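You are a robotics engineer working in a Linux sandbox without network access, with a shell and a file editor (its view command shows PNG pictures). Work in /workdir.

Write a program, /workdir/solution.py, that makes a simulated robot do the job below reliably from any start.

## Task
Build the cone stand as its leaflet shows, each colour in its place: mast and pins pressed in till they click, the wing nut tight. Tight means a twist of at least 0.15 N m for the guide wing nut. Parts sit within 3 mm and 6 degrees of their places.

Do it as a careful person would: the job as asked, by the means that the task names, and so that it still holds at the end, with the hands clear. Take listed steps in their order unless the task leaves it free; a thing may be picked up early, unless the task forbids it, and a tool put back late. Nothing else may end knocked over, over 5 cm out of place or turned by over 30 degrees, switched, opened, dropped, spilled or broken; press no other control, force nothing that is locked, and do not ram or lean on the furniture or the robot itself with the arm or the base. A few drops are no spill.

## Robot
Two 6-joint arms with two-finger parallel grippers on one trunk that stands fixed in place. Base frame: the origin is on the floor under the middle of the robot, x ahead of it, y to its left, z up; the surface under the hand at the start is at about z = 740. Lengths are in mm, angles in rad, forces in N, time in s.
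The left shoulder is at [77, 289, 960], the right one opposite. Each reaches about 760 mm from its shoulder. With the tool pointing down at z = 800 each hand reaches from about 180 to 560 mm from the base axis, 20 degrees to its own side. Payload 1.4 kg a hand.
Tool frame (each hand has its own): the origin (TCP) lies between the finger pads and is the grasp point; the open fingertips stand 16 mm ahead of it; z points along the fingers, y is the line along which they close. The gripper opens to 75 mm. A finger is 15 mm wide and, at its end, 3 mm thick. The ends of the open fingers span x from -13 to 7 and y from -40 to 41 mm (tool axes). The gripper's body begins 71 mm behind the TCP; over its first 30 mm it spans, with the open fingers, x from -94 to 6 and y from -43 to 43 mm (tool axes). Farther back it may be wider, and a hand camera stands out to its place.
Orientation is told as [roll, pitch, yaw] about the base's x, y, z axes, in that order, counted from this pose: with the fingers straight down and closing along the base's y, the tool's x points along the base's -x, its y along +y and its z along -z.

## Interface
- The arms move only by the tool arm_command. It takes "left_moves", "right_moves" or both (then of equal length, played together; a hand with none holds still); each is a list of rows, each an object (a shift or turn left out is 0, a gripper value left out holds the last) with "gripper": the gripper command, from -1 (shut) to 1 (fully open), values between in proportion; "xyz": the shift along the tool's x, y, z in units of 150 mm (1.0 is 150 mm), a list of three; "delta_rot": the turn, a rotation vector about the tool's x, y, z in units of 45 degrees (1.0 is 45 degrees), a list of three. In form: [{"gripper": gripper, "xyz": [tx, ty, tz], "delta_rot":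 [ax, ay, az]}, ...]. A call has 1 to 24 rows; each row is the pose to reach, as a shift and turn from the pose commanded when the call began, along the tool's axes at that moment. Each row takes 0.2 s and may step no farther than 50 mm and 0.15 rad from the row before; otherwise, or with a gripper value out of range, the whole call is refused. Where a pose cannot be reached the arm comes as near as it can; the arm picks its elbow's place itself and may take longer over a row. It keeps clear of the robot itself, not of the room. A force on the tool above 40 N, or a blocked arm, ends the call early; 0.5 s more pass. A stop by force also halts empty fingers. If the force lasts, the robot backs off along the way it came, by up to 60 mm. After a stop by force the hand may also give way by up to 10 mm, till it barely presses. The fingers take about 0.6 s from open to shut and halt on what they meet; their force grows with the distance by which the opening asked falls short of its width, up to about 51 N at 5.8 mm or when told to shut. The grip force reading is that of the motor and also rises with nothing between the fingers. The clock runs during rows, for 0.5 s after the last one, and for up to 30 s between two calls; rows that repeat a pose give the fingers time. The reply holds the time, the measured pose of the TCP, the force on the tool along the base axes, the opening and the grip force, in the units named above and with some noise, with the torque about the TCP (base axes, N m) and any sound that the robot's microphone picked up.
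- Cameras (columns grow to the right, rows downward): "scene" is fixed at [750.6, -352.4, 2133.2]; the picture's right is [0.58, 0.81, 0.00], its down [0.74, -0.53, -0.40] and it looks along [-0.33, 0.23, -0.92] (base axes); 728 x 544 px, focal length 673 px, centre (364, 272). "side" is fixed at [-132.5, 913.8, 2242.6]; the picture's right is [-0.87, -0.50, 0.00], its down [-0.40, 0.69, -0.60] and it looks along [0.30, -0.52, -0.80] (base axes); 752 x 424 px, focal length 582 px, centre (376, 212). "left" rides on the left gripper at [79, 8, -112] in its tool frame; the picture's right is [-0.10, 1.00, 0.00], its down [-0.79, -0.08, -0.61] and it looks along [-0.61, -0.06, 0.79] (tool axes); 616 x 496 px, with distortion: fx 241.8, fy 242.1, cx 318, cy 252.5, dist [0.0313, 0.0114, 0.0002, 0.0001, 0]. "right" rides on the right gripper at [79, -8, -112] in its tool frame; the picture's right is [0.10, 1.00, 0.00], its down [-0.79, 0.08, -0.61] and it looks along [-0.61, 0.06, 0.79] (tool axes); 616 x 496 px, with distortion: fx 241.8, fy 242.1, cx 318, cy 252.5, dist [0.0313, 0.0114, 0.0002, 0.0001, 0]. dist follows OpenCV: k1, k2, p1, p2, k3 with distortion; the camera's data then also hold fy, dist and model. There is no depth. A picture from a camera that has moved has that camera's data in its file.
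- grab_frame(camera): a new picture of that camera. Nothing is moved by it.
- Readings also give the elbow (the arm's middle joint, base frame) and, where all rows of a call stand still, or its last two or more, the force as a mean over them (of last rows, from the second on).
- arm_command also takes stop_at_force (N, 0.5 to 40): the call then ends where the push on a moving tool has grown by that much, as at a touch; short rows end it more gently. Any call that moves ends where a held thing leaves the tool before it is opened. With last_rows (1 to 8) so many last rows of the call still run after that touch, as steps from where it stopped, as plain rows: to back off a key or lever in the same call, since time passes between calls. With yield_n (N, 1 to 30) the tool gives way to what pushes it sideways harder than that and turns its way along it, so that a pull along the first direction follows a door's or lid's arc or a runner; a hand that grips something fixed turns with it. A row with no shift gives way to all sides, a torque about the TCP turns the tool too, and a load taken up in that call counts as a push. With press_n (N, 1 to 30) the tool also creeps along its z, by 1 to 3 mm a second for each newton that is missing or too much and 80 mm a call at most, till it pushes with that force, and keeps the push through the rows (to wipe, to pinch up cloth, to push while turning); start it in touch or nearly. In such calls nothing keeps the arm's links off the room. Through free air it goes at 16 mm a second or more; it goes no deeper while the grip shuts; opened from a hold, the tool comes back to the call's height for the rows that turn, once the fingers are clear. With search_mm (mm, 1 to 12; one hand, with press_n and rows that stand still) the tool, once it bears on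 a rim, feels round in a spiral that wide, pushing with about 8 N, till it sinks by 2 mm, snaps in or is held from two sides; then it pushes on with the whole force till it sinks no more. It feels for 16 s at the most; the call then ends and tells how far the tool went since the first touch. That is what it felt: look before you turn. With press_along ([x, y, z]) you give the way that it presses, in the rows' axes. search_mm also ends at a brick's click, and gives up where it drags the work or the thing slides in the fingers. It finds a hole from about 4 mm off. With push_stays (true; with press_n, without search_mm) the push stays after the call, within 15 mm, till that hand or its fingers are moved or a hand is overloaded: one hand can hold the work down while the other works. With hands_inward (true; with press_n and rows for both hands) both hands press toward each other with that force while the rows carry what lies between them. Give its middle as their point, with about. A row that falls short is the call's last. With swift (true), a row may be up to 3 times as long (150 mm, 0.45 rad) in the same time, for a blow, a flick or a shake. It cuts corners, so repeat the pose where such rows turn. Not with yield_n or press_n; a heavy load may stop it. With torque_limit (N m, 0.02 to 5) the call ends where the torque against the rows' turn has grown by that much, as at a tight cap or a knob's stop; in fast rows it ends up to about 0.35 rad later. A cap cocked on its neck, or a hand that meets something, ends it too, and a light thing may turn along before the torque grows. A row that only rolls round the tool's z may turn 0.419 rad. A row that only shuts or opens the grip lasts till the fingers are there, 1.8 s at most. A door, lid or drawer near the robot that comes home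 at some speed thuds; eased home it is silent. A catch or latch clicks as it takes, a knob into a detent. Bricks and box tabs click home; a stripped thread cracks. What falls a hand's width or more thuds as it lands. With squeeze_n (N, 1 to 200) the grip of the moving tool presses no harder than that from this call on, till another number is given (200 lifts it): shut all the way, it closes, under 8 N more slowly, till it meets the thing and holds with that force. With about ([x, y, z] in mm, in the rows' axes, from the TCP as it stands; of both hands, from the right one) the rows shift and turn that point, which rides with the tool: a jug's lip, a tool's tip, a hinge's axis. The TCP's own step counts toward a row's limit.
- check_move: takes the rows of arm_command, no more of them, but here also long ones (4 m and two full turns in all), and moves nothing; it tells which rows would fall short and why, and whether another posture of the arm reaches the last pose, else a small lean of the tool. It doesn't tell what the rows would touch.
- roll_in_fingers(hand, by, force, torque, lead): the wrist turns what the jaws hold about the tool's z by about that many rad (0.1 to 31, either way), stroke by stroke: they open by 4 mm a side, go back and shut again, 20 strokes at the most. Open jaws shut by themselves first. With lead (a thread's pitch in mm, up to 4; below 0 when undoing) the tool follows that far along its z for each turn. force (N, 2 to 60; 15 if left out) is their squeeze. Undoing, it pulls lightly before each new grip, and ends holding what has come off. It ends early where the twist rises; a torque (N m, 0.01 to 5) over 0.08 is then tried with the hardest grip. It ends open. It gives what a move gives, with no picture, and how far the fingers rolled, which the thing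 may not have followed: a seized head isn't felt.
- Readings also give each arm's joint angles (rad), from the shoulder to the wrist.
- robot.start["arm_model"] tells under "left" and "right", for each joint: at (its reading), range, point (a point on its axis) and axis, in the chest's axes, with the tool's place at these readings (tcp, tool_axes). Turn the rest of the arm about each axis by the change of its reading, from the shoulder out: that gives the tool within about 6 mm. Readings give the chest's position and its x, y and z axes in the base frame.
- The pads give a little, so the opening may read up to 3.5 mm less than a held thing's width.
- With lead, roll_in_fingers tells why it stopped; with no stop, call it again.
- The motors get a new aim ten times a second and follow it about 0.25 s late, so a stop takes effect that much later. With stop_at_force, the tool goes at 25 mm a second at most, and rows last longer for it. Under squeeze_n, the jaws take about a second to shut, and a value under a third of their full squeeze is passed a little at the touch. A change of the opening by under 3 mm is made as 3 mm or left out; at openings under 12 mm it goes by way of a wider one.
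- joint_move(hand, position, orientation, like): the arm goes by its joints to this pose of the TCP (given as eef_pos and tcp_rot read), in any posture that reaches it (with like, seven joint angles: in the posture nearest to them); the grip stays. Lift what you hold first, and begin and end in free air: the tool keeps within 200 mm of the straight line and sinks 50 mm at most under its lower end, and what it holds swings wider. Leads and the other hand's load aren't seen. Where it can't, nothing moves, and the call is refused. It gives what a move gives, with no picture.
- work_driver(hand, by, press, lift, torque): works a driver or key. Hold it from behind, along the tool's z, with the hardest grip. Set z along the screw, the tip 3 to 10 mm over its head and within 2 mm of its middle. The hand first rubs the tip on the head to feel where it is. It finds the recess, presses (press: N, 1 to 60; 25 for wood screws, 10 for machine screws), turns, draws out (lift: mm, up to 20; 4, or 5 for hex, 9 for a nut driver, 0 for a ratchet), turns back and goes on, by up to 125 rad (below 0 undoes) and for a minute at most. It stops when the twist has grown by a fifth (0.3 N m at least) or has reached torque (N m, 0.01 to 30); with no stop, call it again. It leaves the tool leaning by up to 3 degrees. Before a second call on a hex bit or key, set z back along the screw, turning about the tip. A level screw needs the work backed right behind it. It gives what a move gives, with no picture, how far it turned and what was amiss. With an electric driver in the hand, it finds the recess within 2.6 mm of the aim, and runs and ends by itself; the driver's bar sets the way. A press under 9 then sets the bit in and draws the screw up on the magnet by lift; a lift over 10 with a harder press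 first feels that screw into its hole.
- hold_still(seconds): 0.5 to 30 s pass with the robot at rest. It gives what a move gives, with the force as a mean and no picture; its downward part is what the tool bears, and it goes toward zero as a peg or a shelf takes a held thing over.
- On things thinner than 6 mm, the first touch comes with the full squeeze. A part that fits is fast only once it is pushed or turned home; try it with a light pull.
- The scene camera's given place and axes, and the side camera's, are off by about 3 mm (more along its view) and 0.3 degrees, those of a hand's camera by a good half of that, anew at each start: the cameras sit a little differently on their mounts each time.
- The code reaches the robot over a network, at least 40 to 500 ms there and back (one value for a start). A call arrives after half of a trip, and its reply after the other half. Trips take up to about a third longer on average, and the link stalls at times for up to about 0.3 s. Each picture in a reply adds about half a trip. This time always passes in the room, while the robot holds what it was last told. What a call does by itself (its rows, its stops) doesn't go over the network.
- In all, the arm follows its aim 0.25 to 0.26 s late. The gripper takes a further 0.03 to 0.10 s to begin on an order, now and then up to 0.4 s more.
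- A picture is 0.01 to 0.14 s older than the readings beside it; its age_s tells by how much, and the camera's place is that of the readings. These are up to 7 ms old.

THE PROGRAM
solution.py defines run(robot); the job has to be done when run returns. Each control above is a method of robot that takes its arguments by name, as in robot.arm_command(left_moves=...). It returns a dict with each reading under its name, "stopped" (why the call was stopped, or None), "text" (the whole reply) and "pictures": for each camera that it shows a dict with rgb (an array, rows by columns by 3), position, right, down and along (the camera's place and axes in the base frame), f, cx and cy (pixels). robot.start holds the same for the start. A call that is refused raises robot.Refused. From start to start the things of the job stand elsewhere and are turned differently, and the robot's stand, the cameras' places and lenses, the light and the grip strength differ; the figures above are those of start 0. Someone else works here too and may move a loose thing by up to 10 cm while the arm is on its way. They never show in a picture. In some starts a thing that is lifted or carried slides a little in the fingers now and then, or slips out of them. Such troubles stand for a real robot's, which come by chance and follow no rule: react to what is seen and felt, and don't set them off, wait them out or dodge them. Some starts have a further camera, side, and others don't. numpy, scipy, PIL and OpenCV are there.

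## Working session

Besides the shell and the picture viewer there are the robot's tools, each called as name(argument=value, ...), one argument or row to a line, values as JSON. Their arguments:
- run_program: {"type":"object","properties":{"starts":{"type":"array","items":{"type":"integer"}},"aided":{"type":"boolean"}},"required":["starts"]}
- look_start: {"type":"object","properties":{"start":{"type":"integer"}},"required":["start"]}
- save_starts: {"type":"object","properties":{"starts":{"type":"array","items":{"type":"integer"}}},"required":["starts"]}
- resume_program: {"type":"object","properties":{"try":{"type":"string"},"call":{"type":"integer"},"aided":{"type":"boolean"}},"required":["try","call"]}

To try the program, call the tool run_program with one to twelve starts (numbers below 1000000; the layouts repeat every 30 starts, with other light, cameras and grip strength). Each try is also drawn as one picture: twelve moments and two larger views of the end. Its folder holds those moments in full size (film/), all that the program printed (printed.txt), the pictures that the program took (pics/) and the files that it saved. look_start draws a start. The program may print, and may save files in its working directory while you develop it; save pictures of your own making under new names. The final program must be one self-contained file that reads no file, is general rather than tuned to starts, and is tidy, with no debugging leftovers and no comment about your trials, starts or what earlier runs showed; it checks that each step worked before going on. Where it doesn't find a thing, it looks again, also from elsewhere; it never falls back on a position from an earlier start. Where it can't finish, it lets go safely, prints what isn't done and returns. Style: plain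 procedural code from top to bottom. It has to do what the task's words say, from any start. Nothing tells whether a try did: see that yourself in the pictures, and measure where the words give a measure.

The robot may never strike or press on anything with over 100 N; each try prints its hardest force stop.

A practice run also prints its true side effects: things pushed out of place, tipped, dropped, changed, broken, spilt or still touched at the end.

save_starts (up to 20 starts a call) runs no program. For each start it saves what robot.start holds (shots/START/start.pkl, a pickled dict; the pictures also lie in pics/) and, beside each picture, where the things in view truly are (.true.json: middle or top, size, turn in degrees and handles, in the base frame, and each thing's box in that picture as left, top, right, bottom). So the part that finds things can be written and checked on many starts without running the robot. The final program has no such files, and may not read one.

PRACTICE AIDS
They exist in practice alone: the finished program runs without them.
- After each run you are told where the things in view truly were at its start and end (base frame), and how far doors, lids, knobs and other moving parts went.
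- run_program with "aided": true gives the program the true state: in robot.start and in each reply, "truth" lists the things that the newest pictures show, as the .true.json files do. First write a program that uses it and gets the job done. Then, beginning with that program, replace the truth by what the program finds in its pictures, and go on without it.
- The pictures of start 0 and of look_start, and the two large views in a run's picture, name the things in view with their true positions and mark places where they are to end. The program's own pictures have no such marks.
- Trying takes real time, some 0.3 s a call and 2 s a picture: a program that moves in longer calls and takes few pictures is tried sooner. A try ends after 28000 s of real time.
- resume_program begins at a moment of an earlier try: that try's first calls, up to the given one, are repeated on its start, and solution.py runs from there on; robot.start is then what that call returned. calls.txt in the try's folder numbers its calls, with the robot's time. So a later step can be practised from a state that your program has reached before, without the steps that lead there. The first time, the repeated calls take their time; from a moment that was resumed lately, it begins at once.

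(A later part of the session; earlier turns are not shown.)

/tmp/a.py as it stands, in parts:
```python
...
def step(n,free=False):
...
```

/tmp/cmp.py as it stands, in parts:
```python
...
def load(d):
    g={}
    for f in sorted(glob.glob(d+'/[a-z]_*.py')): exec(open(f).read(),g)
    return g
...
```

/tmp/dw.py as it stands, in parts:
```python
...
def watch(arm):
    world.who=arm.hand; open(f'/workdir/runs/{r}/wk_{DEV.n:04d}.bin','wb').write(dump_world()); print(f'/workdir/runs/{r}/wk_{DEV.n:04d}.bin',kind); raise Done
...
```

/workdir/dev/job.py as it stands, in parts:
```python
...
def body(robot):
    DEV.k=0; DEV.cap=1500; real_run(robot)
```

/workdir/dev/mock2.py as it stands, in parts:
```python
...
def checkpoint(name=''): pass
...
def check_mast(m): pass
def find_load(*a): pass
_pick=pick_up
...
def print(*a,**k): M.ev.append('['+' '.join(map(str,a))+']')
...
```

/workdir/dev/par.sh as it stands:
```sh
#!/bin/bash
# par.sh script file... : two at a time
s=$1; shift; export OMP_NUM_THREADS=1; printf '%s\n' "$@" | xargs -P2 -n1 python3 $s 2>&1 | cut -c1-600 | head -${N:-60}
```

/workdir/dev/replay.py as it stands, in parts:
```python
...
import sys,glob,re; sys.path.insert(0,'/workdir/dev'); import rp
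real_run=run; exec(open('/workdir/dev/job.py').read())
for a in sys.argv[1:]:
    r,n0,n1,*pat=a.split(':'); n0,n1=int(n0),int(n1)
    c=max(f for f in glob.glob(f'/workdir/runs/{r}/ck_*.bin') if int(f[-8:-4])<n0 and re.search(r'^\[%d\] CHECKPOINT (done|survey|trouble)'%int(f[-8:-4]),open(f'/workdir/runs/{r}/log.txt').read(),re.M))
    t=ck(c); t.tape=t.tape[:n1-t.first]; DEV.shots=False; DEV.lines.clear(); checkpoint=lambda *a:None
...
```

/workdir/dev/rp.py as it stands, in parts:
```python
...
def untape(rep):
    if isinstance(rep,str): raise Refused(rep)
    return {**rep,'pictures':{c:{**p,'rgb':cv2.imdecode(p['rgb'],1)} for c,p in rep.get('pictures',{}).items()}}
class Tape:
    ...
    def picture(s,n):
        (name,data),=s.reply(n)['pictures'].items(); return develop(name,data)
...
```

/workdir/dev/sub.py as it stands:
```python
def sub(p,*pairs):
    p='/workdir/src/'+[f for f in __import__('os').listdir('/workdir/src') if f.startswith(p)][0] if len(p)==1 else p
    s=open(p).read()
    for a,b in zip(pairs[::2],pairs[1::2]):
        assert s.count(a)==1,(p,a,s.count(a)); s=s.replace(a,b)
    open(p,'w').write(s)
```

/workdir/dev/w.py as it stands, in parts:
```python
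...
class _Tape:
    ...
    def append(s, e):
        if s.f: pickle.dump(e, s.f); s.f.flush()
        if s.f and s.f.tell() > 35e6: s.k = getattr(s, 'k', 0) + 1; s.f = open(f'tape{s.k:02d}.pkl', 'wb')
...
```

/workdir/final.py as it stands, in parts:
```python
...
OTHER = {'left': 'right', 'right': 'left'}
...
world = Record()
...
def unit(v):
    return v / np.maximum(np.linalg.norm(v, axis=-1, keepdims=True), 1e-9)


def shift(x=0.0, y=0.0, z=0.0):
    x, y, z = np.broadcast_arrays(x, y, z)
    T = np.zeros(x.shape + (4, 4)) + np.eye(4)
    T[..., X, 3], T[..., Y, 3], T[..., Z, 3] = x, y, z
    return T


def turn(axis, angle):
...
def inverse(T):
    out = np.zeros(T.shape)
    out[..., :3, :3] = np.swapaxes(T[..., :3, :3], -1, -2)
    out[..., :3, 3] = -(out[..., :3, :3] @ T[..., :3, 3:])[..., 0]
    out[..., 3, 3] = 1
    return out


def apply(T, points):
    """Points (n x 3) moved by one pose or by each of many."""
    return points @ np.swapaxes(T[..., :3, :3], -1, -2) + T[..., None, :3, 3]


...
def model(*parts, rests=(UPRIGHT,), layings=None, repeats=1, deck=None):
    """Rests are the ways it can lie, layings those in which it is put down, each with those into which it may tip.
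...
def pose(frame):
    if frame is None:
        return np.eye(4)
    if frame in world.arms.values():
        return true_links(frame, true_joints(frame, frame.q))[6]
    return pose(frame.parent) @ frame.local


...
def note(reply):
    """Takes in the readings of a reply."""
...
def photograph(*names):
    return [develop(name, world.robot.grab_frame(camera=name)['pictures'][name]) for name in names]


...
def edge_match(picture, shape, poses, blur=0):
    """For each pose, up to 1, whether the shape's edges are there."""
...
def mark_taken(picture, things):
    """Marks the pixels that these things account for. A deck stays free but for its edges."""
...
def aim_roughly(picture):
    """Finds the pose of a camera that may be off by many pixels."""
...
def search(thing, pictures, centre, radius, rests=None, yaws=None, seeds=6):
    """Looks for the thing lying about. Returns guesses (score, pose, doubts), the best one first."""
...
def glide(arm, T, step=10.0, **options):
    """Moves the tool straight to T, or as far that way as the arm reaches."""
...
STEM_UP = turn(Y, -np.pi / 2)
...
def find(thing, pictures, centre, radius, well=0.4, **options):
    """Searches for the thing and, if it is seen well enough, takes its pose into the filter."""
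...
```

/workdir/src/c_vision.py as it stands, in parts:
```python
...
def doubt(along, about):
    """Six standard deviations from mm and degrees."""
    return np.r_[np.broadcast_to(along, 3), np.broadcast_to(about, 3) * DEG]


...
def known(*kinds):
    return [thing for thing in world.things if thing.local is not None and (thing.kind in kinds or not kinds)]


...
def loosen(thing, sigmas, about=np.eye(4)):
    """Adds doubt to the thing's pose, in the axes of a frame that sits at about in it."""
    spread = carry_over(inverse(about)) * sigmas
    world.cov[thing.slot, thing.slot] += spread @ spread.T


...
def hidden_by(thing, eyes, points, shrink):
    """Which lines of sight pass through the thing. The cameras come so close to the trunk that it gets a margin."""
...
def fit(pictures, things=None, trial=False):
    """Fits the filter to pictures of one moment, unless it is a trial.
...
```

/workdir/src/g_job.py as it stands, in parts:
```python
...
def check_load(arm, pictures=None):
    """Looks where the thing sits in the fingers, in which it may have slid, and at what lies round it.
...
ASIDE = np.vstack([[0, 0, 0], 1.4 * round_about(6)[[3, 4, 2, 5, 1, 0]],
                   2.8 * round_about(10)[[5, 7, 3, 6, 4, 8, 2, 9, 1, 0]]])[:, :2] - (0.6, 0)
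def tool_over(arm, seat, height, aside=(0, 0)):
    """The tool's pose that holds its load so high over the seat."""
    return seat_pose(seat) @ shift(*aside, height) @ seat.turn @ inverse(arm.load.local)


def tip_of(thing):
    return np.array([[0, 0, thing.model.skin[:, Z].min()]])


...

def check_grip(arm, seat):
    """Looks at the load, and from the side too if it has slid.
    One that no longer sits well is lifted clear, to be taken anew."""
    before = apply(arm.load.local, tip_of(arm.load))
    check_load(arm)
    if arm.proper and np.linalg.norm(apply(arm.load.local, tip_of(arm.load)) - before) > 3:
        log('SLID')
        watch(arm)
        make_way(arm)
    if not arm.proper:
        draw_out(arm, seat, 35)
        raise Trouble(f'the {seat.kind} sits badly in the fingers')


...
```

```bash
cd /workdir; cat > /tmp/ex.py <<'EOF'
import sys,glob,re; sys.path.insert(0,'/workdir/dev'); import rp
DEV.shots=False
path=sys.argv[1]; res=[]
for d in (0,-8,-4,5):
    t=ck(path); arm=world.arms[world.who]; th=arm.load; L0=th.local.copy()
    ray=unit(apply(L0,th.model.middle[None])[0]-world.cameras[arm.hand].local[:3,3])*(1,0,1)
    th.local=shift(*d*ray)@L0
    def nextpic():
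        while t.tape[t.i][0]!='grab_frame': note(untape(t.tape[t.i][2])); t.i+=1
        return photograph(t.tape[t.i][1]['camera'])[0]
    def look_at(*a,**k):
        p=nextpic(); aim_roughly(p); return p
    watch(arm)
    e=(apply(th.local,th.model.middle[None])-apply(L0,th.model.middle[None]))[0]
    q=[re.search(th.kind[:4]+r':([\d./]+)',l).group(1) for l in DEV.lines if 'fit '+OTHER[arm.hand] in l and th.kind[:4]+':' in l]
    res.append('%+d:%5.1f(%3.1f) %s'%(d,e@ray,np.linalg.norm(e-ray*(e@ray)),q[-1:] and q[-1])); DEV.lines.clear()
print(path[-15:-4],'%-6s'%th.kind,' | '.join(res))
EOF
time dev/par.sh /tmp/ex.py $(cut -d' ' -f1 /tmp/wk.txt) | sort -k2,2
```

```text
201/wk_0088 collar +0:  1.9(0.1) 0.83/44 | -8: -5.0(1.0) 0.45/40 | -4:  3.0(0.2) 0.85/44 | +5:  3.6(0.1) 0.85/42
204/wk_0102 collar +0: -0.5(0.1) 0.75/49 | -8: -6.4(0.3) 0.49/43 | -4: -2.2(0.1) 0.72/44 | +5: -1.0(0.1) 0.75/49
207/wk_0100 collar +0:  1.5(0.1) 0.77/43 | -8: -7.5(2.8) 0.60/44 | -4: -2.6(0.3) 0.51/45 | +5:  4.1(0.1) 0.81/42
208/wk_0102 collar +0: -0.0(0.1) 0.72/47 | -8: -6.5(0.0) 0.70/38 | -4: -1.9(0.0) 0.71/44 | +5:  2.3(0.3) 0.69/49
210/wk_0092 collar +0:  1.3(0.2) 0.75/44 | -8: -6.6(3.1) 0.60/39 | -4: -3.1(0.1) 0.48/40 | +5:  3.3(0.1) 0.77/41
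202/wk_0296 dish   +0: -0.0(0.0) [] | -8: -1.1(0.0) [] | -4: -2.9(0.1) [] | +5:  6.1(0.4) 0.60/9
202/wk_0340 dish   +0:  0.4(0.1) 0.75/8 | -8: -4.7(1.6) 0.81/27 | -4: -3.2(1.0) 0.78/29 | +5:  3.2(0.2) 0.76/23
202/wk_0397 dish   +0: -0.1(0.0) 0.86/77 | -8: -3.4(2.0) 0.65/68 | -4: -2.0(0.2) 0.77/71 | +5:  3.9(0.4) 0.61/87
201/wk_0723 guide  +0:  0.3(0.2) 0.87/289 | -8: -1.7(0.7) 0.77/302 | -4: -1.2(0.0) 0.87/296 | +5:  2.3(0.4) 0.87/291
206/wk_0768 guide  +0:  0.6(0.1) 0.81/141 | -8: -7.8(0.3) 0.66/146 | -4:  1.6(0.2) 0.76/139 | +5:  3.5(0.1) 0.78/140
208/wk_0804 guide  +0:  0.1(0.3) 0.83/89 | -8: -0.5(0.3) 0.83/88 | -4: -3.2(0.2) 0.82/85 | +5:  3.4(0.4) 0.81/91
201/wk_0400 pad    +0: -0.2(0.4) 0.85/48 | -8: -3.3(2.1) 0.77/49 | -4: -1.9(0.6) 0.80/46 | +5:  3.3(0.3) 0.55/60
206/wk_0424 pad    +0:  0.8(2.8) 0.67/29 | -8: -5.3(2.5) 0.55/33 | -4: -9.5(0.4) 0.68/28 | +5:  9.5(3.7) 0.79/24
206/wk_0465 pad    +0:  0.6(0.3) 0.85/29 | -8: -7.6(0.1) 0.34/27 | -4: -2.3(0.4) 0.55/24 | +5:  4.3(0.4) 0.70/24
200/wk_0160 pin    +0: -0.3(0.1) 0.86/64 | -8: -2.2(1.4) 0.81/72 | -4: -1.6(0.2) 0.81/71 | +5:  2.4(0.1) 0.46/66
201/wk_0178 pin    +0:  0.4(0.1) 0.86/63 | -8: -2.4(1.5) 0.64/76 | -4: -0.8(0.1) 0.85/65 | +5:  1.9(0.0) 0.85/65
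202/wk_0207 pin    +0:  0.1(0.1) 0.83/62 | -8: -2.7(1.0) 0.65/74 | -4: -1.3(0.4) 0.71/73 | +5:  1.9(0.1) 0.78/64
203/wk_0169 pin    +0:  0.5(0.2) 0.84/51 | -8:  0.1(1.1) 0.86/51 | -4: -1.1(0.5) 0.76/56 | +5:  0.3(0.9) 0.86/51
203/wk_0245 pin    +0: -0.9(0.2) 0.83/53 | -8: -2.4(0.7) 0.82/51 | -4: -2.1(0.6) 0.77/55 | +5: -0.1(1.7) 0.89/47
201/wk_0803 washer +0:  0.0(0.0) [] | -8: -8.0(0.3) 0.56/6 | -4: -3.7(0.1) 0.46/4 | +5:  5.0(0.1) []
203/wk_0747 washer +0: -0.1(0.1) 0.82/5 | -8: -8.5(0.6) 0.66/15 | -4: -3.6(0.1) 0.63/8 | +5:  5.0(0.1) []
204/wk_0819 washer +0: -0.0(0.0) [] | -8: -7.2(0.3) 0.26/5 | -4: -4.0(0.1) 0.47/4 | +5:  5.0(0.1) []
real	0m25.008s
user	0m43.845s
sys	0m4.200s
```

```bash
cd /workdir; sed -n '/^def loosen/,/^def error/p' src/c_vision.py; sed -i 's/^    watch(arm)$/    S=float(os.environ["S"]); mid=apply(th.local,th.model.middle[None])[0]; loosen(th,doubt((0,0,S),0),inverse(th.local)@turn(Y,np.arctan2(ray[X],ray[Z]))); watch(arm)/' /tmp/ex.py; for S in 4; do S=$S dev/par.sh /tmp/ex.py $(cut -d' ' -f1 /tmp/wk.txt) | sort -k2,2; done
```

```text
def loosen(thing, sigmas, about=np.eye(4)):
    """Adds doubt to the thing's pose, in the axes of a frame that sits at about in it."""
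    spread = carry_over(inverse(about)) * sigmas
    world.cov[thing.slot, thing.slot] += spread @ spread.T


def error_terms(arm, q):
201/wk_0088 collar +0:  2.8(0.1) 0.86/42 | -8:  2.7(0.1) 0.84/43 | -4:  2.7(0.1) 0.84/43 | +5:  2.9(0.1) 0.84/43
204/wk_0102 collar +0: -0.9(0.0) 0.75/48 | -8: -1.0(0.1) 0.75/48 | -4: -1.0(0.0) 0.75/49 | +5: -0.8(0.0) 0.75/49
207/wk_0100 collar +0:  2.9(0.1) 0.77/44 | -8:  2.7(0.1) 0.75/45 | -4:  2.8(0.1) 0.76/43 | +5:  3.3(0.1) 0.78/44
208/wk_0102 collar +0:  0.0(0.1) 0.72/48 | -8: -0.1(0.1) 0.72/47 | -4: -0.1(0.1) 0.72/47 | +5:  0.1(0.1) 0.72/47
210/wk_0092 collar +0:  2.0(0.1) 0.78/42 | -8:  1.8(0.1) 0.76/44 | -4:  1.9(0.1) 0.76/43 | +5:  2.2(0.1) 0.78/41
202/wk_0296 dish   +0: -0.1(0.0) [] | -8: -0.4(0.0) [] | -4: -0.3(0.0) [] | +5:  0.1(0.0) []
202/wk_0340 dish   +0:  1.0(0.0) 0.86/8 | -8:  0.9(0.1) 0.83/9 | -4:  0.9(0.1) 0.85/8 | +5:  1.0(0.0) 0.87/7
202/wk_0397 dish   +0: -0.1(0.0) 0.86/77 | -8: -0.1(0.0) 0.86/76 | -4: -0.1(0.0) 0.86/77 | +5: -0.1(0.0) 0.86/77
201/wk_0723 guide  +0:  0.4(0.2) 0.87/289 | -8:  0.4(0.1) 0.87/290 | -4:  0.5(0.1) 0.88/289 | +5:  0.5(0.2) 0.87/289
206/wk_0768 guide  +0:  1.2(0.0) 0.76/139 | -8:  0.8(0.1) 0.81/141 | -4:  1.1(0.0) 0.75/139 | +5:  1.1(0.0) 0.76/139
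208/wk_0804 guide  +0:  0.2(0.3) 0.82/89 | -8: -0.2(0.3) 0.83/88 | -4: -0.1(0.3) 0.83/88 | +5:  0.4(0.3) 0.83/90
201/wk_0400 pad    +0: -0.3(0.4) 0.81/52 | -8: -0.4(0.4) 0.83/48 | -4: -0.3(0.4) 0.85/48 | +5: -0.4(0.4) 0.79/55
206/wk_0424 pad    +0: -7.8(0.5) 0.57/24 | -8: -3.5(2.4) 0.58/32 | -4:-13.2(1.0) 0.67/27 | +5: 11.4(3.8) 0.77/17
206/wk_0465 pad    +0:  1.3(0.3) 0.88/26 | -8:  1.3(0.3) 0.80/28 | -4:  1.0(0.3) 0.86/27 | +5:  1.4(0.3) 0.89/24
200/wk_0160 pin    +0: -0.5(0.2) 0.84/65 | -8: -0.6(0.1) 0.84/64 | -4: -0.5(0.2) 0.84/65 | +5: -0.4(0.2) 0.84/65
201/wk_0178 pin    +0:  0.6(0.1) 0.86/64 | -8:  0.5(0.1) 0.86/63 | -4:  0.5(0.1) 0.86/64 | +5:  0.7(0.1) 0.86/63
202/wk_0207 pin    +0:  0.1(0.1) 0.83/62 | -8: -0.0(0.2) 0.83/61 | -4:  0.1(0.1) 0.83/62 | +5:  0.1(0.2) 0.83/61
203/wk_0169 pin    +0:  0.7(0.2) 0.84/51 | -8:  0.6(0.2) 0.83/52 | -4:  0.6(0.2) 0.84/51 | +5:  0.8(0.2) 0.84/51
203/wk_0245 pin    +0: -1.3(0.2) 0.84/51 | -8: -1.3(0.2) 0.84/52 | -4: -1.3(0.2) 0.83/52 | +5: -1.3(0.2) 0.87/50
201/wk_0803 washer +0:  0.4(0.0) [] | -8: -1.8(0.0) 0.67/4 | -4: -2.5(0.1) [] | +5:  4.4(0.0) []
203/wk_0747 washer +0: -0.5(0.1) 0.83/5 | -8: -1.1(0.2) 0.51/13 | -4: -0.9(0.1) 0.69/8 | +5:  4.6(0.1) []
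204/wk_0819 washer +0:  0.2(0.0) [] | -8: -1.4(0.1) 0.78/4 | -4: -2.6(0.0) [] | +5:  3.9(0.1) []
```

```bash
cd /workdir; sed 's/; watch(arm)$/; check_load(arm)/' /tmp/ex.py > /tmp/ex2.py; S=3 dev/par.sh /tmp/ex2.py $(cut -d' ' -f1 /tmp/wk.txt) | sort -k2,2 | sed 's/ \[\]//g'
```

```text
201/wk_0088 collar +0:  2.1(0.0) | -8:  0.2(0.0) | -4:  1.0(0.0) | +5:  3.6(0.1)
204/wk_0102 collar +0:  0.8(0.0) | -8: -1.0(0.0) | -4: -0.2(0.0) | +5:  2.3(0.1)
207/wk_0100 collar +0:  1.8(0.0) | -8:  0.1(0.0) | -4:  0.9(0.0) | +5:  3.2(0.1)
208/wk_0102 collar +0:  1.3(0.0) | -8: -0.8(0.1) | -4:  0.2(0.0) | +5:  3.0(0.0)
210/wk_0092 collar +0:  1.2(0.0) | -8: -0.8(0.0) | -4:  0.2(0.0) | +5:  2.9(0.1)
202/wk_0296 dish   +0: -0.1(0.0) | -8: -0.6(0.0) | -4: -0.4(0.0) | +5:  0.2(0.0)
202/wk_0340 dish   +0: -0.1(0.0) | -8: -0.7(0.0) | -4: -0.4(0.0) | +5:  0.4(0.0)
202/wk_0397 dish   +0: -0.2(0.0) | -8: -1.3(0.0) | -4: -0.9(0.0) | +5:  0.7(0.0)
201/wk_0723 guide  +0:  0.1(0.0) | -8: -0.3(0.0) | -4: -0.1(0.0) | +5:  0.4(0.0)
206/wk_0768 guide  +0: -0.1(0.0) | -8: -0.5(0.0) | -4: -0.3(0.0) | +5: -0.1(0.0)
208/wk_0804 guide  +0: -0.2(0.0) | -8: -0.9(0.1) | -4: -0.6(0.1) | +5:  0.6(0.0)
201/wk_0400 pad    +0:  0.6(0.1) | -8: -4.1(0.1) | -4: -1.9(0.0) | +5:  3.8(0.1)
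206/wk_0424 pad    +0:  2.6(3.5) | -8: -4.4(3.2) | -4:-10.0(1.2) | +5: 11.4(4.1)
206/wk_0465 pad    +0:  1.8(0.1) | -8: -3.1(0.1) | -4: -0.7(0.1) | +5:  5.0(0.0)
200/wk_0160 pin    +0:  0.2(0.0) | -8: -1.6(0.1) | -4: -0.3(0.0) | +5:  1.0(0.0)
201/wk_0178 pin    +0: -0.0(0.0) | -8: -1.4(0.1) | -4: -0.6(0.1) | +5:  0.8(0.0)
202/wk_0207 pin    +0:  0.5(0.0) | -8: -0.6(0.0) | -4:  0.0(0.0) | +5:  1.3(0.0)
203/wk_0169 pin    +0:  0.8(0.1) | -8: -0.6(0.1) | -4:  0.2(0.1) | +5:  1.7(0.0)
203/wk_0245 pin    +0:  0.8(0.0) | -8: -0.6(0.0) | -4:  0.1(0.0) | +5:  1.8(0.0)
201/wk_0803 washer +0:  0.2(0.0) | -8: -6.1(0.1) | -4: -3.0(0.1) | +5:  4.6(0.0)
203/wk_0747 washer +0: -0.1(0.0) | -8: -7.2(0.1) | -4: -3.9(0.1) | +5:  4.8(0.1)
204/wk_0819 washer +0:  0.2(0.0) | -8: -5.8(0.1) | -4: -3.1(0.0) | +5:  4.3(0.1)
```

```bash
cd /workdir; cat > /tmp/e4.py <<'EOF'
import sys; sys.path.insert(0,'/workdir/dev')
from sub import sub
sub('g', '''def check_grip(arm, seat):
''', '''def doubt_depth(arm):
    """Allows that the load has slid along the line of sight of the hand's camera, which hardly shows in its pictures."""
    ray = apply(arm.load.local, arm.load.model.middle[None])[0] - world.cameras[arm.hand].local[:3, 3]
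    loosen(arm.load, doubt((0, 0, 4), 0), inverse(arm.load.local) @ turn(Y, np.arctan2(ray[X], ray[Z])))


def depth_error(arm, picture):
    """How far the load is from where it is thought to be, going by its size in the picture."""
    kept = world.cov.copy()
    doubt_depth(arm)
    seen = fit([picture], [arm.load], trial=True)
    world.cov = kept
    return np.linalg.norm(picture.sights[0].step[:3]) if seen else 0.0


def check_grip(arm, seat):
''', '''    check_load(arm)
    if arm.proper and np.linalg.norm(apply(arm.load.local, tip_of(arm.load)) - before) > 3:
''', '''    picture, = check_load(arm)
    receded = seat.kind == 'collar' and depth_error(arm, picture) > 3.5
    if receded:
        doubt_depth(arm)
    if arm.proper and (receded or np.linalg.norm(apply(arm.load.local, tip_of(arm.load)) - before) > 3):
''', '''* (seat.parent is not world.base))
''', '''* (seat.parent is not world.base))
            if seat.kind == 'collar' or count and seat.kind != 'pad':
                doubt_depth(arm)
''', '''    checkpoint('pivoted')
''', '''    checkpoint('pivoted')
    glide(arm, tool_over(arm, low, 5, ASIDE[0]), 4, touching=True)
''')
sub('d', '''    for direction in unlike:
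''', '''    costs += 4 * hidden_by(*known('trunk'), eyes, point + 0 * eyes, 0.5)
    for direction in unlike:
''')
EOF
python3 /tmp/e4.py; sed -n '/^def hidden_by/,/^def robot_balls/p' src/c_vision.py; cat > /tmp/ex3.py <<'EOF'
import sys,glob,re; sys.path.insert(0,'/workdir/dev'); import rp
real_run=run; exec(open('/workdir/dev/job.py').read())
src=open('/workdir/src/g_job.py').read(); exec(src[src.index('def doubt_depth'):src.index('def check_grip')])
r=sys.argv[1]; L=open(f'/workdir/runs/{r}/log.txt').read()
n=int(re.search(r'\[(\d+)\] CHECKPOINT done mast',L).group(1)); res=[]
_cl=check_load
def check_grip(arm,seat):
    p,=_cl(arm); th=arm.load; L0=th.local.copy(); ray=unit(apply(L0,th.model.middle[None])[0]-world.cameras[arm.hand].local[:3,3])*(1,0,1)
    o=[]
    for d in (0,-4,-8,-12): th.local=shift(*d*ray)@L0; o.append('%.1f'%depth_error(arm,p))
    th.local=L0; res.append(' '.join(o))
    if len(res)==2: raise Done
t=ck(f'/workdir/runs/{r}/ck_{n:04d}.bin'); DEV.shots=False; checkpoint=lambda *a:None
try: body(world.robot)
except Done: pass
print(r,' | '.join(res))
EOF
time SRC=/workdir/old/src_053 dev/par.sh /tmp/ex3.py $(for i in $(seq 200 211); do echo 053_start$i; done)
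```

```text
def hidden_by(thing, eyes, points, shrink):
    """Which lines of sight pass through the thing. The cameras come so close to the trunk that it gets a margin."""
    T, shrink = inverse(pose(thing)), -12 if thing.kind == 'trunk' else shrink
    eyes, rays = apply(T, eyes + 0 * points), (points - eyes) @ T[:3, :3].T
    shape = thing.model
    nearest = np.clip(np.sum(rays * (shape.middle - eyes), 1) / np.sum(rays * rays, 1), 0, 1)
    close = np.linalg.norm(eyes + rays * nearest[:, None] - shape.middle, axis=1) < shape.radius
    toward = rays[close] @ shape.planes[:, :3].T
    meets = (shape.planes[:, 3] - shrink - eyes[close] @ shape.planes[:, :3].T) / np.where(abs(toward) < 1e-9, 1e-9, toward)
    enters = np.maximum.reduceat(np.where(toward < 0, meets, 0), shape.firsts, 1)
    leaves = np.minimum.reduceat(np.where(toward > -1e-9, meets, 1), shape.firsts, 1)
    close[close] = (np.maximum(enters, 0) < np.minimum(leaves, 1)).any(1)
    return close


def robot_balls(arm):
Traceback (most recent call last):
  File "/tmp/ex3.py", line 14, in <module>
    try: body(world.robot)
         ~~~~^^^^^^^^^^^^^
  File "<string>", line 11, in body
  File "/workdir/old/src_053/i_run.py", line 42, in run
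    build()
    ~~~~~^^
  File "/workdir/old/src_053/i_run.py", line 26, in build
    do(slide_collar, 'collar', mast, 0, 0, 34)
    ~~^^^^^^^^^^^^^^^^^^^^^^^^^^^^^^^^^^^^^^^^
  File "<string>", line 5, in do
  File "/workdir/old/src_053/i_run.py", line 15, in do
    return (world.slip and after_slip(seat)) or step(seat)
                                                ~~~~^^^^^^
  File "/workdir/old/src_053/g_job.py", line 534, in slide_collar
    hover(arm, top)
    ~~~~~^^^^^^^^^^
  File "/workdir/old/src_053/g_job.py", line 302, in hover
    check_grip(arm, seat)
    ~~~~~~~~~~^^^^^^^^^^^
  File "/tmp/ex3.py", line 10, in check_grip
    for d in (0,-4,-8,-12): th.local=shift(*d*ray)@L0; o.append('%.1f'%depth_error(arm,p))
                                                                       ~~~~~~~~~~~^^^^^^^
  File "<string>", line 13, in depth_error
IndexError: list index out of range
Traceback (most recent call last):
  File "/tmp/ex3.py", line 14, in <module>
    try: body(world.robot)
         ~~~~^^^^^^^^^^^^^
  File "<string>", line 11, in body
  File "/workdir/old/src_053/i_run.py", line 42, in run
    build()
    ~~~~~^^
  File "/workdir/old/src_053/i_run.py", line 26, in build
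    do(slide_collar, 'collar', mast, 0, 0, 34)
    ~~^^^^^^^^^^^^^^^^^^^^^^^^^^^^^^^^^^^^^^^^
  File "<string>", line 5, in do
  File "/workdir/old/src_053/i_run.py", line 15, in do
    return (world.slip and after_slip(seat)) or step(seat)
                                                ~~~~^^^^^^
  File "/workdir/old/src_053/g_job.py", line 534, in slide_collar
    hover(arm, top)
    ~~~~~^^^^^^^^^^
  File "/workdir/old/src_053/g_job.py", line 302, in hover
    check_grip(arm, seat)
    ~~~~~~~~~~^^^^^^^^^^^
  File "/tmp/ex3.py", line 10, in check_grip
    for d in (0,-4,-8,-12): th.local=shift(*d*ray)@L0; o.append('%.1f'%depth_error(arm,p))
                                                                       ~~~~~~~~~~~^^^^^^^
  File "<string>", line 13, in depth_error
IndexError: list index out of range
Traceback (most recent call last):
  File "/tmp/ex3.py", line 14, in <module>
    try: body(world.robot)
         ~~~~^^^^^^^^^^^^^
  File "<string>", line 11, in body
  File "/workdir/old/src_053/i_run.py", line 42, in run
    build()
    ~~~~~^^
real	0m35.297s
user	1m0.376s
sys	0m1.649s
```

```bash
cd /workdir; sed -n '/^def trace/,/^def sight_floor/p' src/c_vision.py; grep -n "\.sights" src/*.py dev/final.py | cut -c1-200
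```

```text
def trace(sight):
    """Pixels, normals and weights of a sight's samples, and how they move with the thing's pose."""
    view = sight.view @ step_pose(sight.step)
    points = sight.samples[:, :3]
    seen = apply(view, points)
    pixels = project(sight.picture, seen)
    along = project(sight.picture, apply(view, points + sight.samples[:, 3:])) - pixels
    normals = unit(along[:, ::-1] * (1, -1))
    moves = np.stack([np.sum((project(sight.picture, seen + 0.01 * axis) - pixels) * normals, 1) / 0.01
                      for axis in view[:3, :3].T], 1)
    sight.pixels, sight.normals, sight.weights = pixels, normals, np.minimum(np.linalg.norm(along, axis=1) / 2, 1)
    sight.moves = np.hstack([moves, np.cross(points, moves)])


def sights_of(picture, things):
    """The edges that the picture should show, thing by thing."""
    eye = picture.pose[:3, 3]
    marks = [(thing, pose(thing), sway(thing), np.eye(4)) for thing in things]
    arm = world.arms.get(picture.name)
    if arm and not arm.load and arm.opening > 20:
        marks += [(tip, pose(arm.tool), sway(arm.tool), tip.local) for tip in arm.fingers]
    sights = []
    for thing, T, rows, inner in marks:
        view = inverse(picture.pose) @ T
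        samples, facing = outline(thing.model, inverse(view @ inner)[:3, 3])
        samples = np.hstack([apply(inner, samples[:, :3]), samples[:, 3:] @ inner[:3, :3].T])
        if thing.kind != 'finger':
            seen = apply(view, samples[:, :3])
            off_the_table = abs(apply(T, samples[:, :3])[:, Z] - TABLE + 14) > 15.3
            facing &= in_sight(picture, seen, project(picture, seen)) & off_the_table
        if facing.sum() >= 8:
            sights.append(Record(picture=picture, thing=thing, view=view, samples=samples[facing], step=np.zeros(6),
                                 rows=rows - carry_over(view) @ sway(picture.camera), points=apply(T, samples[facing, :3])))
    if not sights:
        return []
    points = np.vstack([sight.points for sight in sights])
    covered = np.any([hidden_by(thing, eye, points, 0.4) for thing in known()], 0)
    for sight, lost in zip(sights, np.split(covered, np.cumsum([len(sight.points) for sight in sights]))):
        sight.samples = sight.samples[~lost]
    return [sight for sight in sights if len(sight.samples) >= 8]


def sight_floor(sight):
src/c_vision.py:639:        picture.pose, picture.sights = pose(picture.camera), [sight for sight in sights if sight.picture is picture]
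src/g_job.py:296:    return np.linalg.norm(picture.sights[0].step[:3]) if seen else 0.0
dev/final.py:5:            ("picture.pose, picture.sights = pose(picture.camera), [sight for sight in sights if sight.picture is picture]","picture.pose = pose(picture.camera)")):
```

```bash
cd /workdir; cat > /tmp/e5.py <<'EOF'
s=open('/workdir/src/g_job.py').read()
a,b=s.index('def doubt_depth'),s.index('def check_grip')
s=s[:a]+'''def line_of_sight(arm):
    """The turn between the fingers that makes the tool's z point from the hand's camera to the load."""
    ray = apply(arm.load.local, arm.load.model.middle[None])[0] - world.cameras[arm.hand].local[:3, 3]
    return turn(Y, np.arctan2(ray[X], ray[Z]))


def doubt_depth(arm):
    """Allows that the load has slid along the line of sight, which hardly shows in the hand's own pictures."""
    loosen(arm.load, doubt((0, 0, 4), 0), inverse(arm.load.local) @ line_of_sight(arm))


def depth_error(arm, picture):
    """How much farther off the load is than it is thought to be, going by its size in the picture."""
    depths, way = np.arange(-8, 14, 0.5), line_of_sight(arm)
    tried = pose(arm.tool) @ way @ shift(z=depths) @ inverse(way) @ arm.load.local
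    mark_taken(picture, ())
    return depths[edge_match(picture, arm.load.model, tried).argmax()]


'''+s[b:]
s=s.replace("depth_error(arm, picture) > 3.5","abs(depth_error(arm, picture)) > 3.5")
open('/workdir/src/g_job.py','w').write(s)
EOF
python3 /tmp/e5.py; sed -i "s/index('def doubt_depth')/index('def line_of_sight')/" /tmp/ex3.py; time SRC=/workdir/old/src_053 dev/par.sh /tmp/ex3.py $(for i in $(seq 200 211); do echo 053_start$i; done)
```

```text
053_start201 5.5 9.5 13.5 13.5 | 4.0 8.0 12.0 13.5
053_start200 4.0 8.0 12.0 13.5 | 3.5 7.5 11.5 13.5
053_start203 4.0 8.0 12.0 11.0 | 0.5 4.5 8.5 12.5
053_start204 3.0 7.0 11.0 12.5 | 3.0 7.0 11.0 12.5
053_start205 2.5 6.5 10.5 13.5 | 2.5 6.5 10.5 13.5
collar: the collar has left the fingers
053_start202 2.5 6.5 10.5 13.0 | 2.5 6.5 10.5 11.0
053_start207 5.0 9.0 13.0 13.5 | 4.0 8.0 12.0 13.5
053_start208 4.5 8.5 12.5 13.0 | 3.5 7.5 11.5 13.5
053_start209 3.0 7.0 11.0 13.5 | 3.0 7.0 11.0 13.5
053_start210 4.5 8.5 12.5 13.5 | 2.0 6.0 10.0 13.5
053_start206 -2.0 2.0 6.0 10.0 | 0.5 4.5 8.5 12.5
collar: the hand does not get to the collar
053_start211 2.0 6.0 10.0 13.5 | 0.5 4.5 8.5 12.5
real	0m35.357s
user	1m1.277s
sys	0m1.456s
```

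```bash
cd /workdir; cat > /tmp/e6.py <<'EOF'
import sys; sys.path.insert(0,'/workdir/dev')
from sub import sub
sub('g', '''def depth_error(arm, picture):
    """How much farther off the load is than it is thought to be, going by its size in the picture."""
    depths, way = np.arange(-8, 14, 0.5), line_of_sight(arm)
''', '''def has_receded(arm, picture):
    """Whether the load, going by its size in the picture, is clearly farther off than it is thought to be."""
    depths, way = np.arange(-4, 16, 0.5), line_of_sight(arm)
''', '''tried).argmax()]


def check_grip''', '''tried).argmax()] > 5.5


def check_grip''', 'abs(depth_error(arm, picture)) > 3.5', 'has_receded(arm, picture)')
sub('d', "eyes, point + 0 * eyes, 0.5)", "eyes, point, 0)")
EOF
python3 /tmp/e6.py; sed -n '/^def line_of_sight/,/^def hover/p;/^def lower/,/^def draw_out/p' src/g_job.py; grep -q has_receded dev/mock2.py || sed -i 's/^def find_load(\*a): pass/def find_load(*a): pass\ndef has_receded(*a): return True/' dev/mock2.py; cat > /tmp/t3.py <<'EOF'
import sys,glob,re; sys.path.insert(0,'/workdir/dev'); import rp
real_run=run; exec(open('/workdir/dev/job.py').read())
r=sys.argv[1]; L=open(f'/workdir/runs/{r}/log.txt').read()
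n=int(re.search(r'\[(\d+)\] CHECKPOINT done mast',L).group(1))
_h=has_receded
def has_receded(*a): v=_h(*a); print('receded',v); return v
t=ck(f'/workdir/runs/{r}/ck_{n:04d}.bin'); DEV.shots=False; checkpoint=lambda *a:None; t.tape=t.tape[:n+60]
try: body(world.robot)
except Done: pass
print('\n'.join(l[:90] for l in DEV.lines if re.search('rel |in hand',l)))
EOF
dev/par.sh /tmp/t3.py 053_start201; dev/par.sh dev/mock2.py $(head -2 dev/cks2.txt); python3 dev/final.py
```

```text
def line_of_sight(arm):
    """The turn between the fingers that makes the tool's z point from the hand's camera to the load."""
    ray = apply(arm.load.local, arm.load.model.middle[None])[0] - world.cameras[arm.hand].local[:3, 3]
    return turn(Y, np.arctan2(ray[X], ray[Z]))


def doubt_depth(arm):
    """Allows that the load has slid along the line of sight, which hardly shows in the hand's own pictures."""
    loosen(arm.load, doubt((0, 0, 4), 0), inverse(arm.load.local) @ line_of_sight(arm))


def has_receded(arm, picture):
    """Whether the load, going by its size in the picture, is clearly farther off than it is thought to be."""
    depths, way = np.arange(-4, 16, 0.5), line_of_sight(arm)
    tried = pose(arm.tool) @ way @ shift(z=depths) @ inverse(way) @ arm.load.local
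    mark_taken(picture, ())
    return depths[edge_match(picture, arm.load.model, tried).argmax()] > 5.5


def check_grip(arm, seat):
    """Looks at the load, and from the side too if it has slid.
    One that no longer sits well is lifted clear, to be taken anew."""
    before = apply(arm.load.local, tip_of(arm.load))
    picture, = check_load(arm)
    receded = seat.kind == 'collar' and has_receded(arm, picture)
    if receded:
        doubt_depth(arm)
    if arm.proper and (receded or np.linalg.norm(apply(arm.load.local, tip_of(arm.load)) - before) > 3):
        log('SLID')
        watch(arm)
        make_way(arm)
    if not arm.proper:
        draw_out(arm, seat, 35)
        raise Trouble(f'the {seat.kind} sits badly in the fingers')


def hover(arm, seat):
def lower(arm, seat, enough, force=3.0, bottom=-1.0):
    """Lowers the load to its seat. Where it catches, it is lifted a little and tried again close by,
    allowing for how far it has landed from the aim so far. One that gives way in the fingers far down its peg is left there."""
    droop, miss = arm.droop, np.zeros(2)
    height = sink(arm, seat, ASIDE[0], force, bottom)
    for count, aside in enumerate(ASIDE):
        set_droop(arm, droop)
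        if height < enough:
            make_way(arm)
            return
        glide(arm, shift(z=height + 5 - offset_from(seat, arm.load)[Z]) @ pose(arm.tool), 4, touching=True)
        check_load(arm)
        if not arm.proper and height < HANDLING[seat.kind].entry - 15:
            make_way(arm)
            return
        if not arm.proper:
            break
        if count in (0, 3, 7, 12):
            loosen(seat.parent, doubt(0, (0.7, 0.7, 0)) * (seat.parent is not world.base))
            if seat.kind == 'collar' or count and seat.kind != 'pad':
                doubt_depth(arm)
            watch(arm)
            log('rel', offset_from(seat, arm.load), sig(arm.load, seat.parent))
        aim(arm, seat, offset_from(seat, arm.load)[Z], aside - miss, 0.6)
        height = sink(arm, seat, aside - miss, force, bottom)
        miss = np.clip(0.9 * miss + 0.3 * (offset_from(seat, arm.load)[:2] - aside), -3, 3)
    draw_out(arm, seat)
    raise Trouble(f'the {seat.kind} does not go into its place')


def draw_out(arm, seat, spare=12):
receded False
receded False
tape ends/diverges at 126 arm_command
[75] in hand [ 1.1  0.2 -1.5] [-0.1  0.9 -0.1] [0.81 0.24 0.27 0.58 0.95 0.76]
[78] in hand [ 0.8  0.2 -0.9] [-0.1  1.6 -0.1] [0.8  0.22 0.25 0.49 0.86 0.73]
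[78] rel [-2.48 -1.9  60.5 ] [1.42 0.3  0.6  0.51 0.91 1.26]
[80] in hand [ 0.6  0.2 -0.6] [-0.   1.9 -0.3] [0.79 0.21 0.25 0.45 0.8  0.71]
[80] rel [-0.52 -0.34 54.11] [1.31 0.27 0.56 0.46 0.85 1.18]
[88] in hand [ 0.3  0.2 -0.2] [-0.1  2.2 -0.2] [0.79 0.2  0.24 0.42 0.77 0.7 ]
[89] in hand [-0.9  0.2  1.9] [-0.1  2.4 -0.3] [1.82 0.21 0.41 0.41 0.75 0.69]
[91] in hand [-1.2  0.2  2.2] [-0.   2.8 -0.1] [0.6  0.23 0.32 0.43 0.71 0.68]
[91] rel [ 4.5  -1.18 46.53] [0.45 0.31 0.37 0.44 0.72 1.  ]
[106] in hand [1.3 0.1 3. ] [-0.  -0.8 -0.2] [1.43 0.21 0.7  0.42 2.98 0.68]
[106] rel [ -0.5    0.58 148.38]
029_start1 cpu 26 robot 1040 mas:r32/1.6 col:r0/2.3 gap-3 gap-4 STOP strokes19
035_start0 cpu 27 robot 1089 mas:l23/2.0 gui:l22/2.3 gap-2 strokes19
unused top set()
unread fields set()
2889 lines; {120: 62, 130: 0, 140: 0, 150: 0}
```

```bash
cd /workdir; cat > /tmp/vis.py <<'EOF'
import glob,json,re,numpy as np,cv2
P=np.array([655,-176,753.]); tiles=[]
for f in sorted(glob.glob('/workdir/runs/054_start212/pics/*t.json')):
    n=int(re.search(r'/(\d+)_[a-z]+\.json',f).group(1))
    if not 519<n<700: continue
    j=json.load(open(f)); d=P-j['position']; c=np.array([d@j['right'],d@j['down'],d@j['along']])
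    if c[2]<50 or np.linalg.norm(d)>300: continue
    u,v=int(j['cx']+j['f']*c[0]/c[2]),int(j['cy']+j['f']*c[1]/c[2])
    if not(0<u<616 and 0<v<496): continue
    im=cv2.copyMakeBorder(cv2.imread(f[:-4]+'png'),80,80,80,80,0)[v:v+160,u:u+160]; im=cv2.resize(im,(240,240)); cv2.putText(im,'%d %d'%(n,np.linalg.norm(d)),(4,18),0,0.6,(0,255,255),2); tiles.append(im)
tiles=tiles[:12]
while len(tiles)%6: tiles.append(tiles[0]*0)
cv2.imwrite('/tmp/e.png',np.vstack([np.hstack(tiles[i:i+6]) for i in range(0,len(tiles),6)]))
EOF
python3 /tmp/vis.py; sed -n '/^def colour_match/,/^def mark_taken/p;/^def match/,/^def climb/p' src/c_vision.py
```

```text
def colour_match(picture, shape, poses, blur=0, most=60):
    """For each pose, from -1 to 1, whether the shape's faces have their colours.
    Chrome that mirrors the floor looks like it."""
    views = inverse(picture.pose) @ poses
    eyes = inverse(views)[:, None, :3, 3]
    total, weight = 0, 1e-6
    for colour, spots in shape.paint.items():
        spots = spots[::1 + len(spots) // most]
        sight = unit(eyes - spots[:, :3])
        facing = np.sum(sight * spots[:, 3:], -1)
        rising = np.sum((2 * facing[..., None] * spots[:, 3:] - sight) * poses[:, None, Z, :3], -1)
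        facing = np.clip(facing, 0, 0.6) * (np.clip(0.5 + 3 * rising, -0.3, 1) if colour == 'chrome' else 1)
        points = apply(views, spots[:, :3])
        pixels = project(picture, points)
        counts = facing * in_sight(picture, points, pixels) * ~read_at(picture.taken, pixels)
        total = total + np.sum(counts * (2 * read_at(likeness(picture, colour, blur), pixels) - 1), 1)
        weight = weight + abs(facing).sum(1)
    return total / weight


def edge_match(picture, shape, poses, blur=0):
    """For each pose, up to 1, whether the shape's edges are there."""
    views = inverse(picture.pose) @ poses
    samples, facing = outline(shape, inverse(views)[:, :3, 3], 1 + len(shape.edges) // 160)
    points = apply(views, samples[..., :3])
    pixels = project(picture, points)
    along = project(picture, apply(views, samples[..., :3] + samples[..., 3:])) - pixels
    length = np.linalg.norm(along, axis=-1) + 1e-6
    edge = read_at(grain(picture, blur), pixels)
    agrees = (edge[..., 0] * (along[..., 1] ** 2 - along[..., 0] ** 2) - 2 * edge[..., 1] * along[..., 0] * along[..., 1])
    weight = facing * np.sqrt(length)
    counts = weight * in_sight(picture, points, pixels) * ~read_at(picture.taken, pixels)
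    return np.sum(counts * np.clip(agrees / length ** 2, -0.3, 1), 1) / (weight.sum(1) + 1e-6)


def mark_taken(picture, things):
def match(pictures, shape, poses, spread=0.0):
    scores = 0
    for picture in pictures:
        blur = blur_for(picture, poses[0, :3, 3], spread)
        scores += in_lots(lambda lot: 0.5 * colour_match(picture, shape, lot, blur // 2)
                          + edge_match(picture, shape, lot, blur), poses)
    return scores / len(pictures)


def climb(score, spread, rounds=6, count=120):
```

View /tmp/e.png

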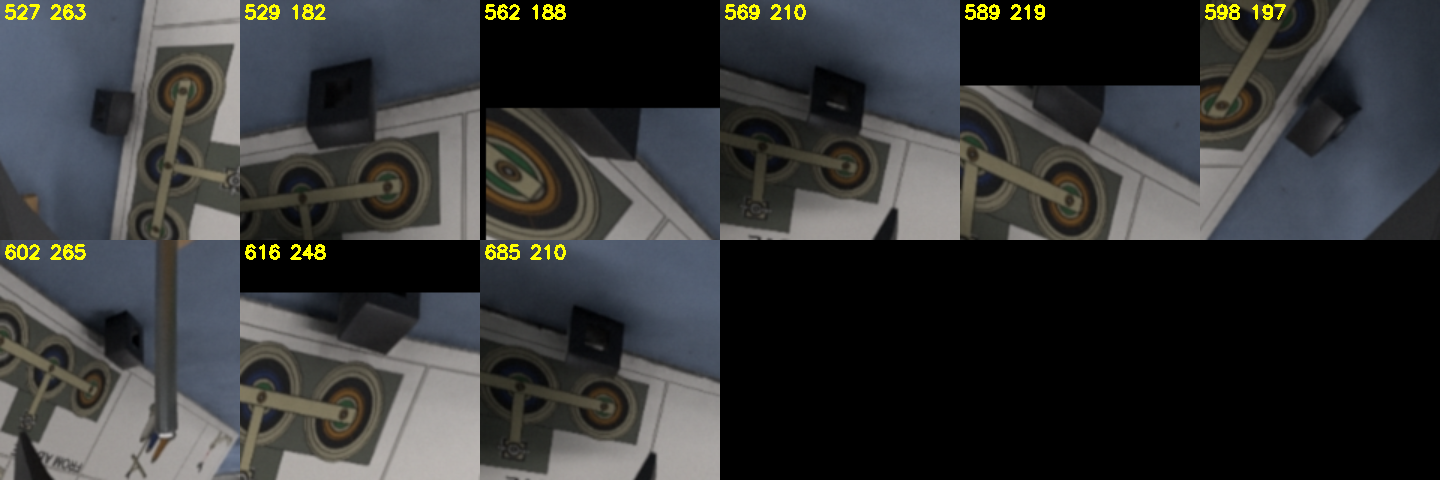

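```bash
cd /workdir; cat > /tmp/e7.py <<'EOF'
import sys; sys.path.insert(0,'/workdir/dev')
from sub import sub
sub('c', '''    for picture in pictures:
        mark_taken(picture, [other for other in known() if other is not thing and other.kind not in ('table', 'neighbours')
                             and not (other.kind == 'rack' and thing.kind in ('mast', 'guide'))])
''', '''    backdrops = ['table', 'neighbours']
    if thing.kind in ('mast', 'guide'):
        backdrops.append('rack')
    if world.variety > 1.5 and pictures[-1].name != 'scene':
        backdrops.append('leaflet')
    for picture in pictures:
        mark_taken(picture, [other for other in known() if other is not thing and other.kind not in backdrops])
''')
sub('g', '''    allowing for how far it has landed from the aim so far. One that gives way in the fingers far down its peg is left there."""
''', '''    allowing for how far it has landed from the aim so far.
    One that gives way in the fingers far down its peg is left there."""
''')
EOF
python3 /tmp/e7.py; grep -n "variety" src/c_vision.py | cut -c1-200; cat > /tmp/t4.py <<'EOF'
import sys; sys.path.insert(0,'/workdir/dev'); import rp
t=ck('/workdir/runs/053_start211/ck_0834.bin'); p=t.picture(839)
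g=next(x for x in world.things if x.kind=='guide'); print(world.variety, find(g,[p],g.last_seen,160,rests=[STEM_UP]))
EOF
OMP_NUM_THREADS=1 python3 /tmp/t4.py; cp -r src old/src_056; python3 dev/final.py solution.py; grep -n " log(\|checkpoint\|DEV\|traceback\|open(" solution.py; python3 -c "import solution; print('ok')"; diff old/solution_054.py solution.py | grep -c '^[<>]'
```

```text
181:                          random=np.random.default_rng(0), variety=0.0, shyness=0.0, clicks=0, slip=None)
684:    if world.variety > 1.5 and pictures[-1].name != 'scene':
0.8 True
unused top set()
unread fields set()
2894 lines; {120: 60, 130: 0, 140: 0, 150: 0}
631:COLOURS = {  # mean and spread of log(red / green), log(blue / green) and log brightness
ok
41
```

```bash
cd /workdir; ls -la solution.py old/solution_054.py; python3 -c "import ast;ast.parse(open('solution.py').read());print('ok')"; nproc; uptime
```

```text
-rw-r--r-- 1 agent agent 138900 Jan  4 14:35 old/solution_054.py
-rw-r--r-- 1 agent agent 140263 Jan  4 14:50 solution.py
ok
2
 14:50:44 up 17:46,  0 users,  load average: 0.32, 0.64, 0.35
```

```bash
cd /workdir; ls -d */ ; d=$(ls -d */054_start212 2>/dev/null); echo $d; for t in $(ls -d */05[34]_start*); do echo $t $(ls -l --time-style=+%H:%M -tr $t/pics | sed -n 2p | awk '{print $6}') $(ls -l --time-style=+%H:%M -t $t/pics | sed -n 2p | awk '{print $6}') $(stat -c %y $t/printed.txt | cut -c12-16); done
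```

```text
dev/
old/
pics/
runs/
shots/
src/
start0/
worlds/
runs/054_start212
runs/053_start200 00:00 00:00 11:43
runs/053_start201 00:00 00:00 11:47
runs/053_start202 00:00 00:00 12:20
runs/053_start203 00:00 00:00 11:27
runs/053_start204 00:00 00:00 11:28
runs/053_start205 00:00 00:00 11:28
runs/053_start206 00:00 00:00 11:42
runs/053_start207 00:00 00:00 11:35
runs/053_start208 00:00 00:00 11:05
runs/053_start209 00:00 00:00 10:34
runs/053_start210 00:00 00:00 11:45
runs/053_start211 00:00 00:00 11:02
runs/054_start212 00:00 00:00 13:12
runs/054_start213 00:00 00:00 13:51
runs/054_start214 00:00 00:00 13:55
runs/054_start215 00:00 00:00 13:43
runs/054_start216 00:00 00:00 14:06
runs/054_start217 00:00 00:00 13:52
runs/054_start218 00:00 00:00 14:00
runs/054_start219 00:00 00:00 14:06
runs/054_start220 00:00 00:00 14:08
runs/054_start221 00:00 00:00 14:32
```

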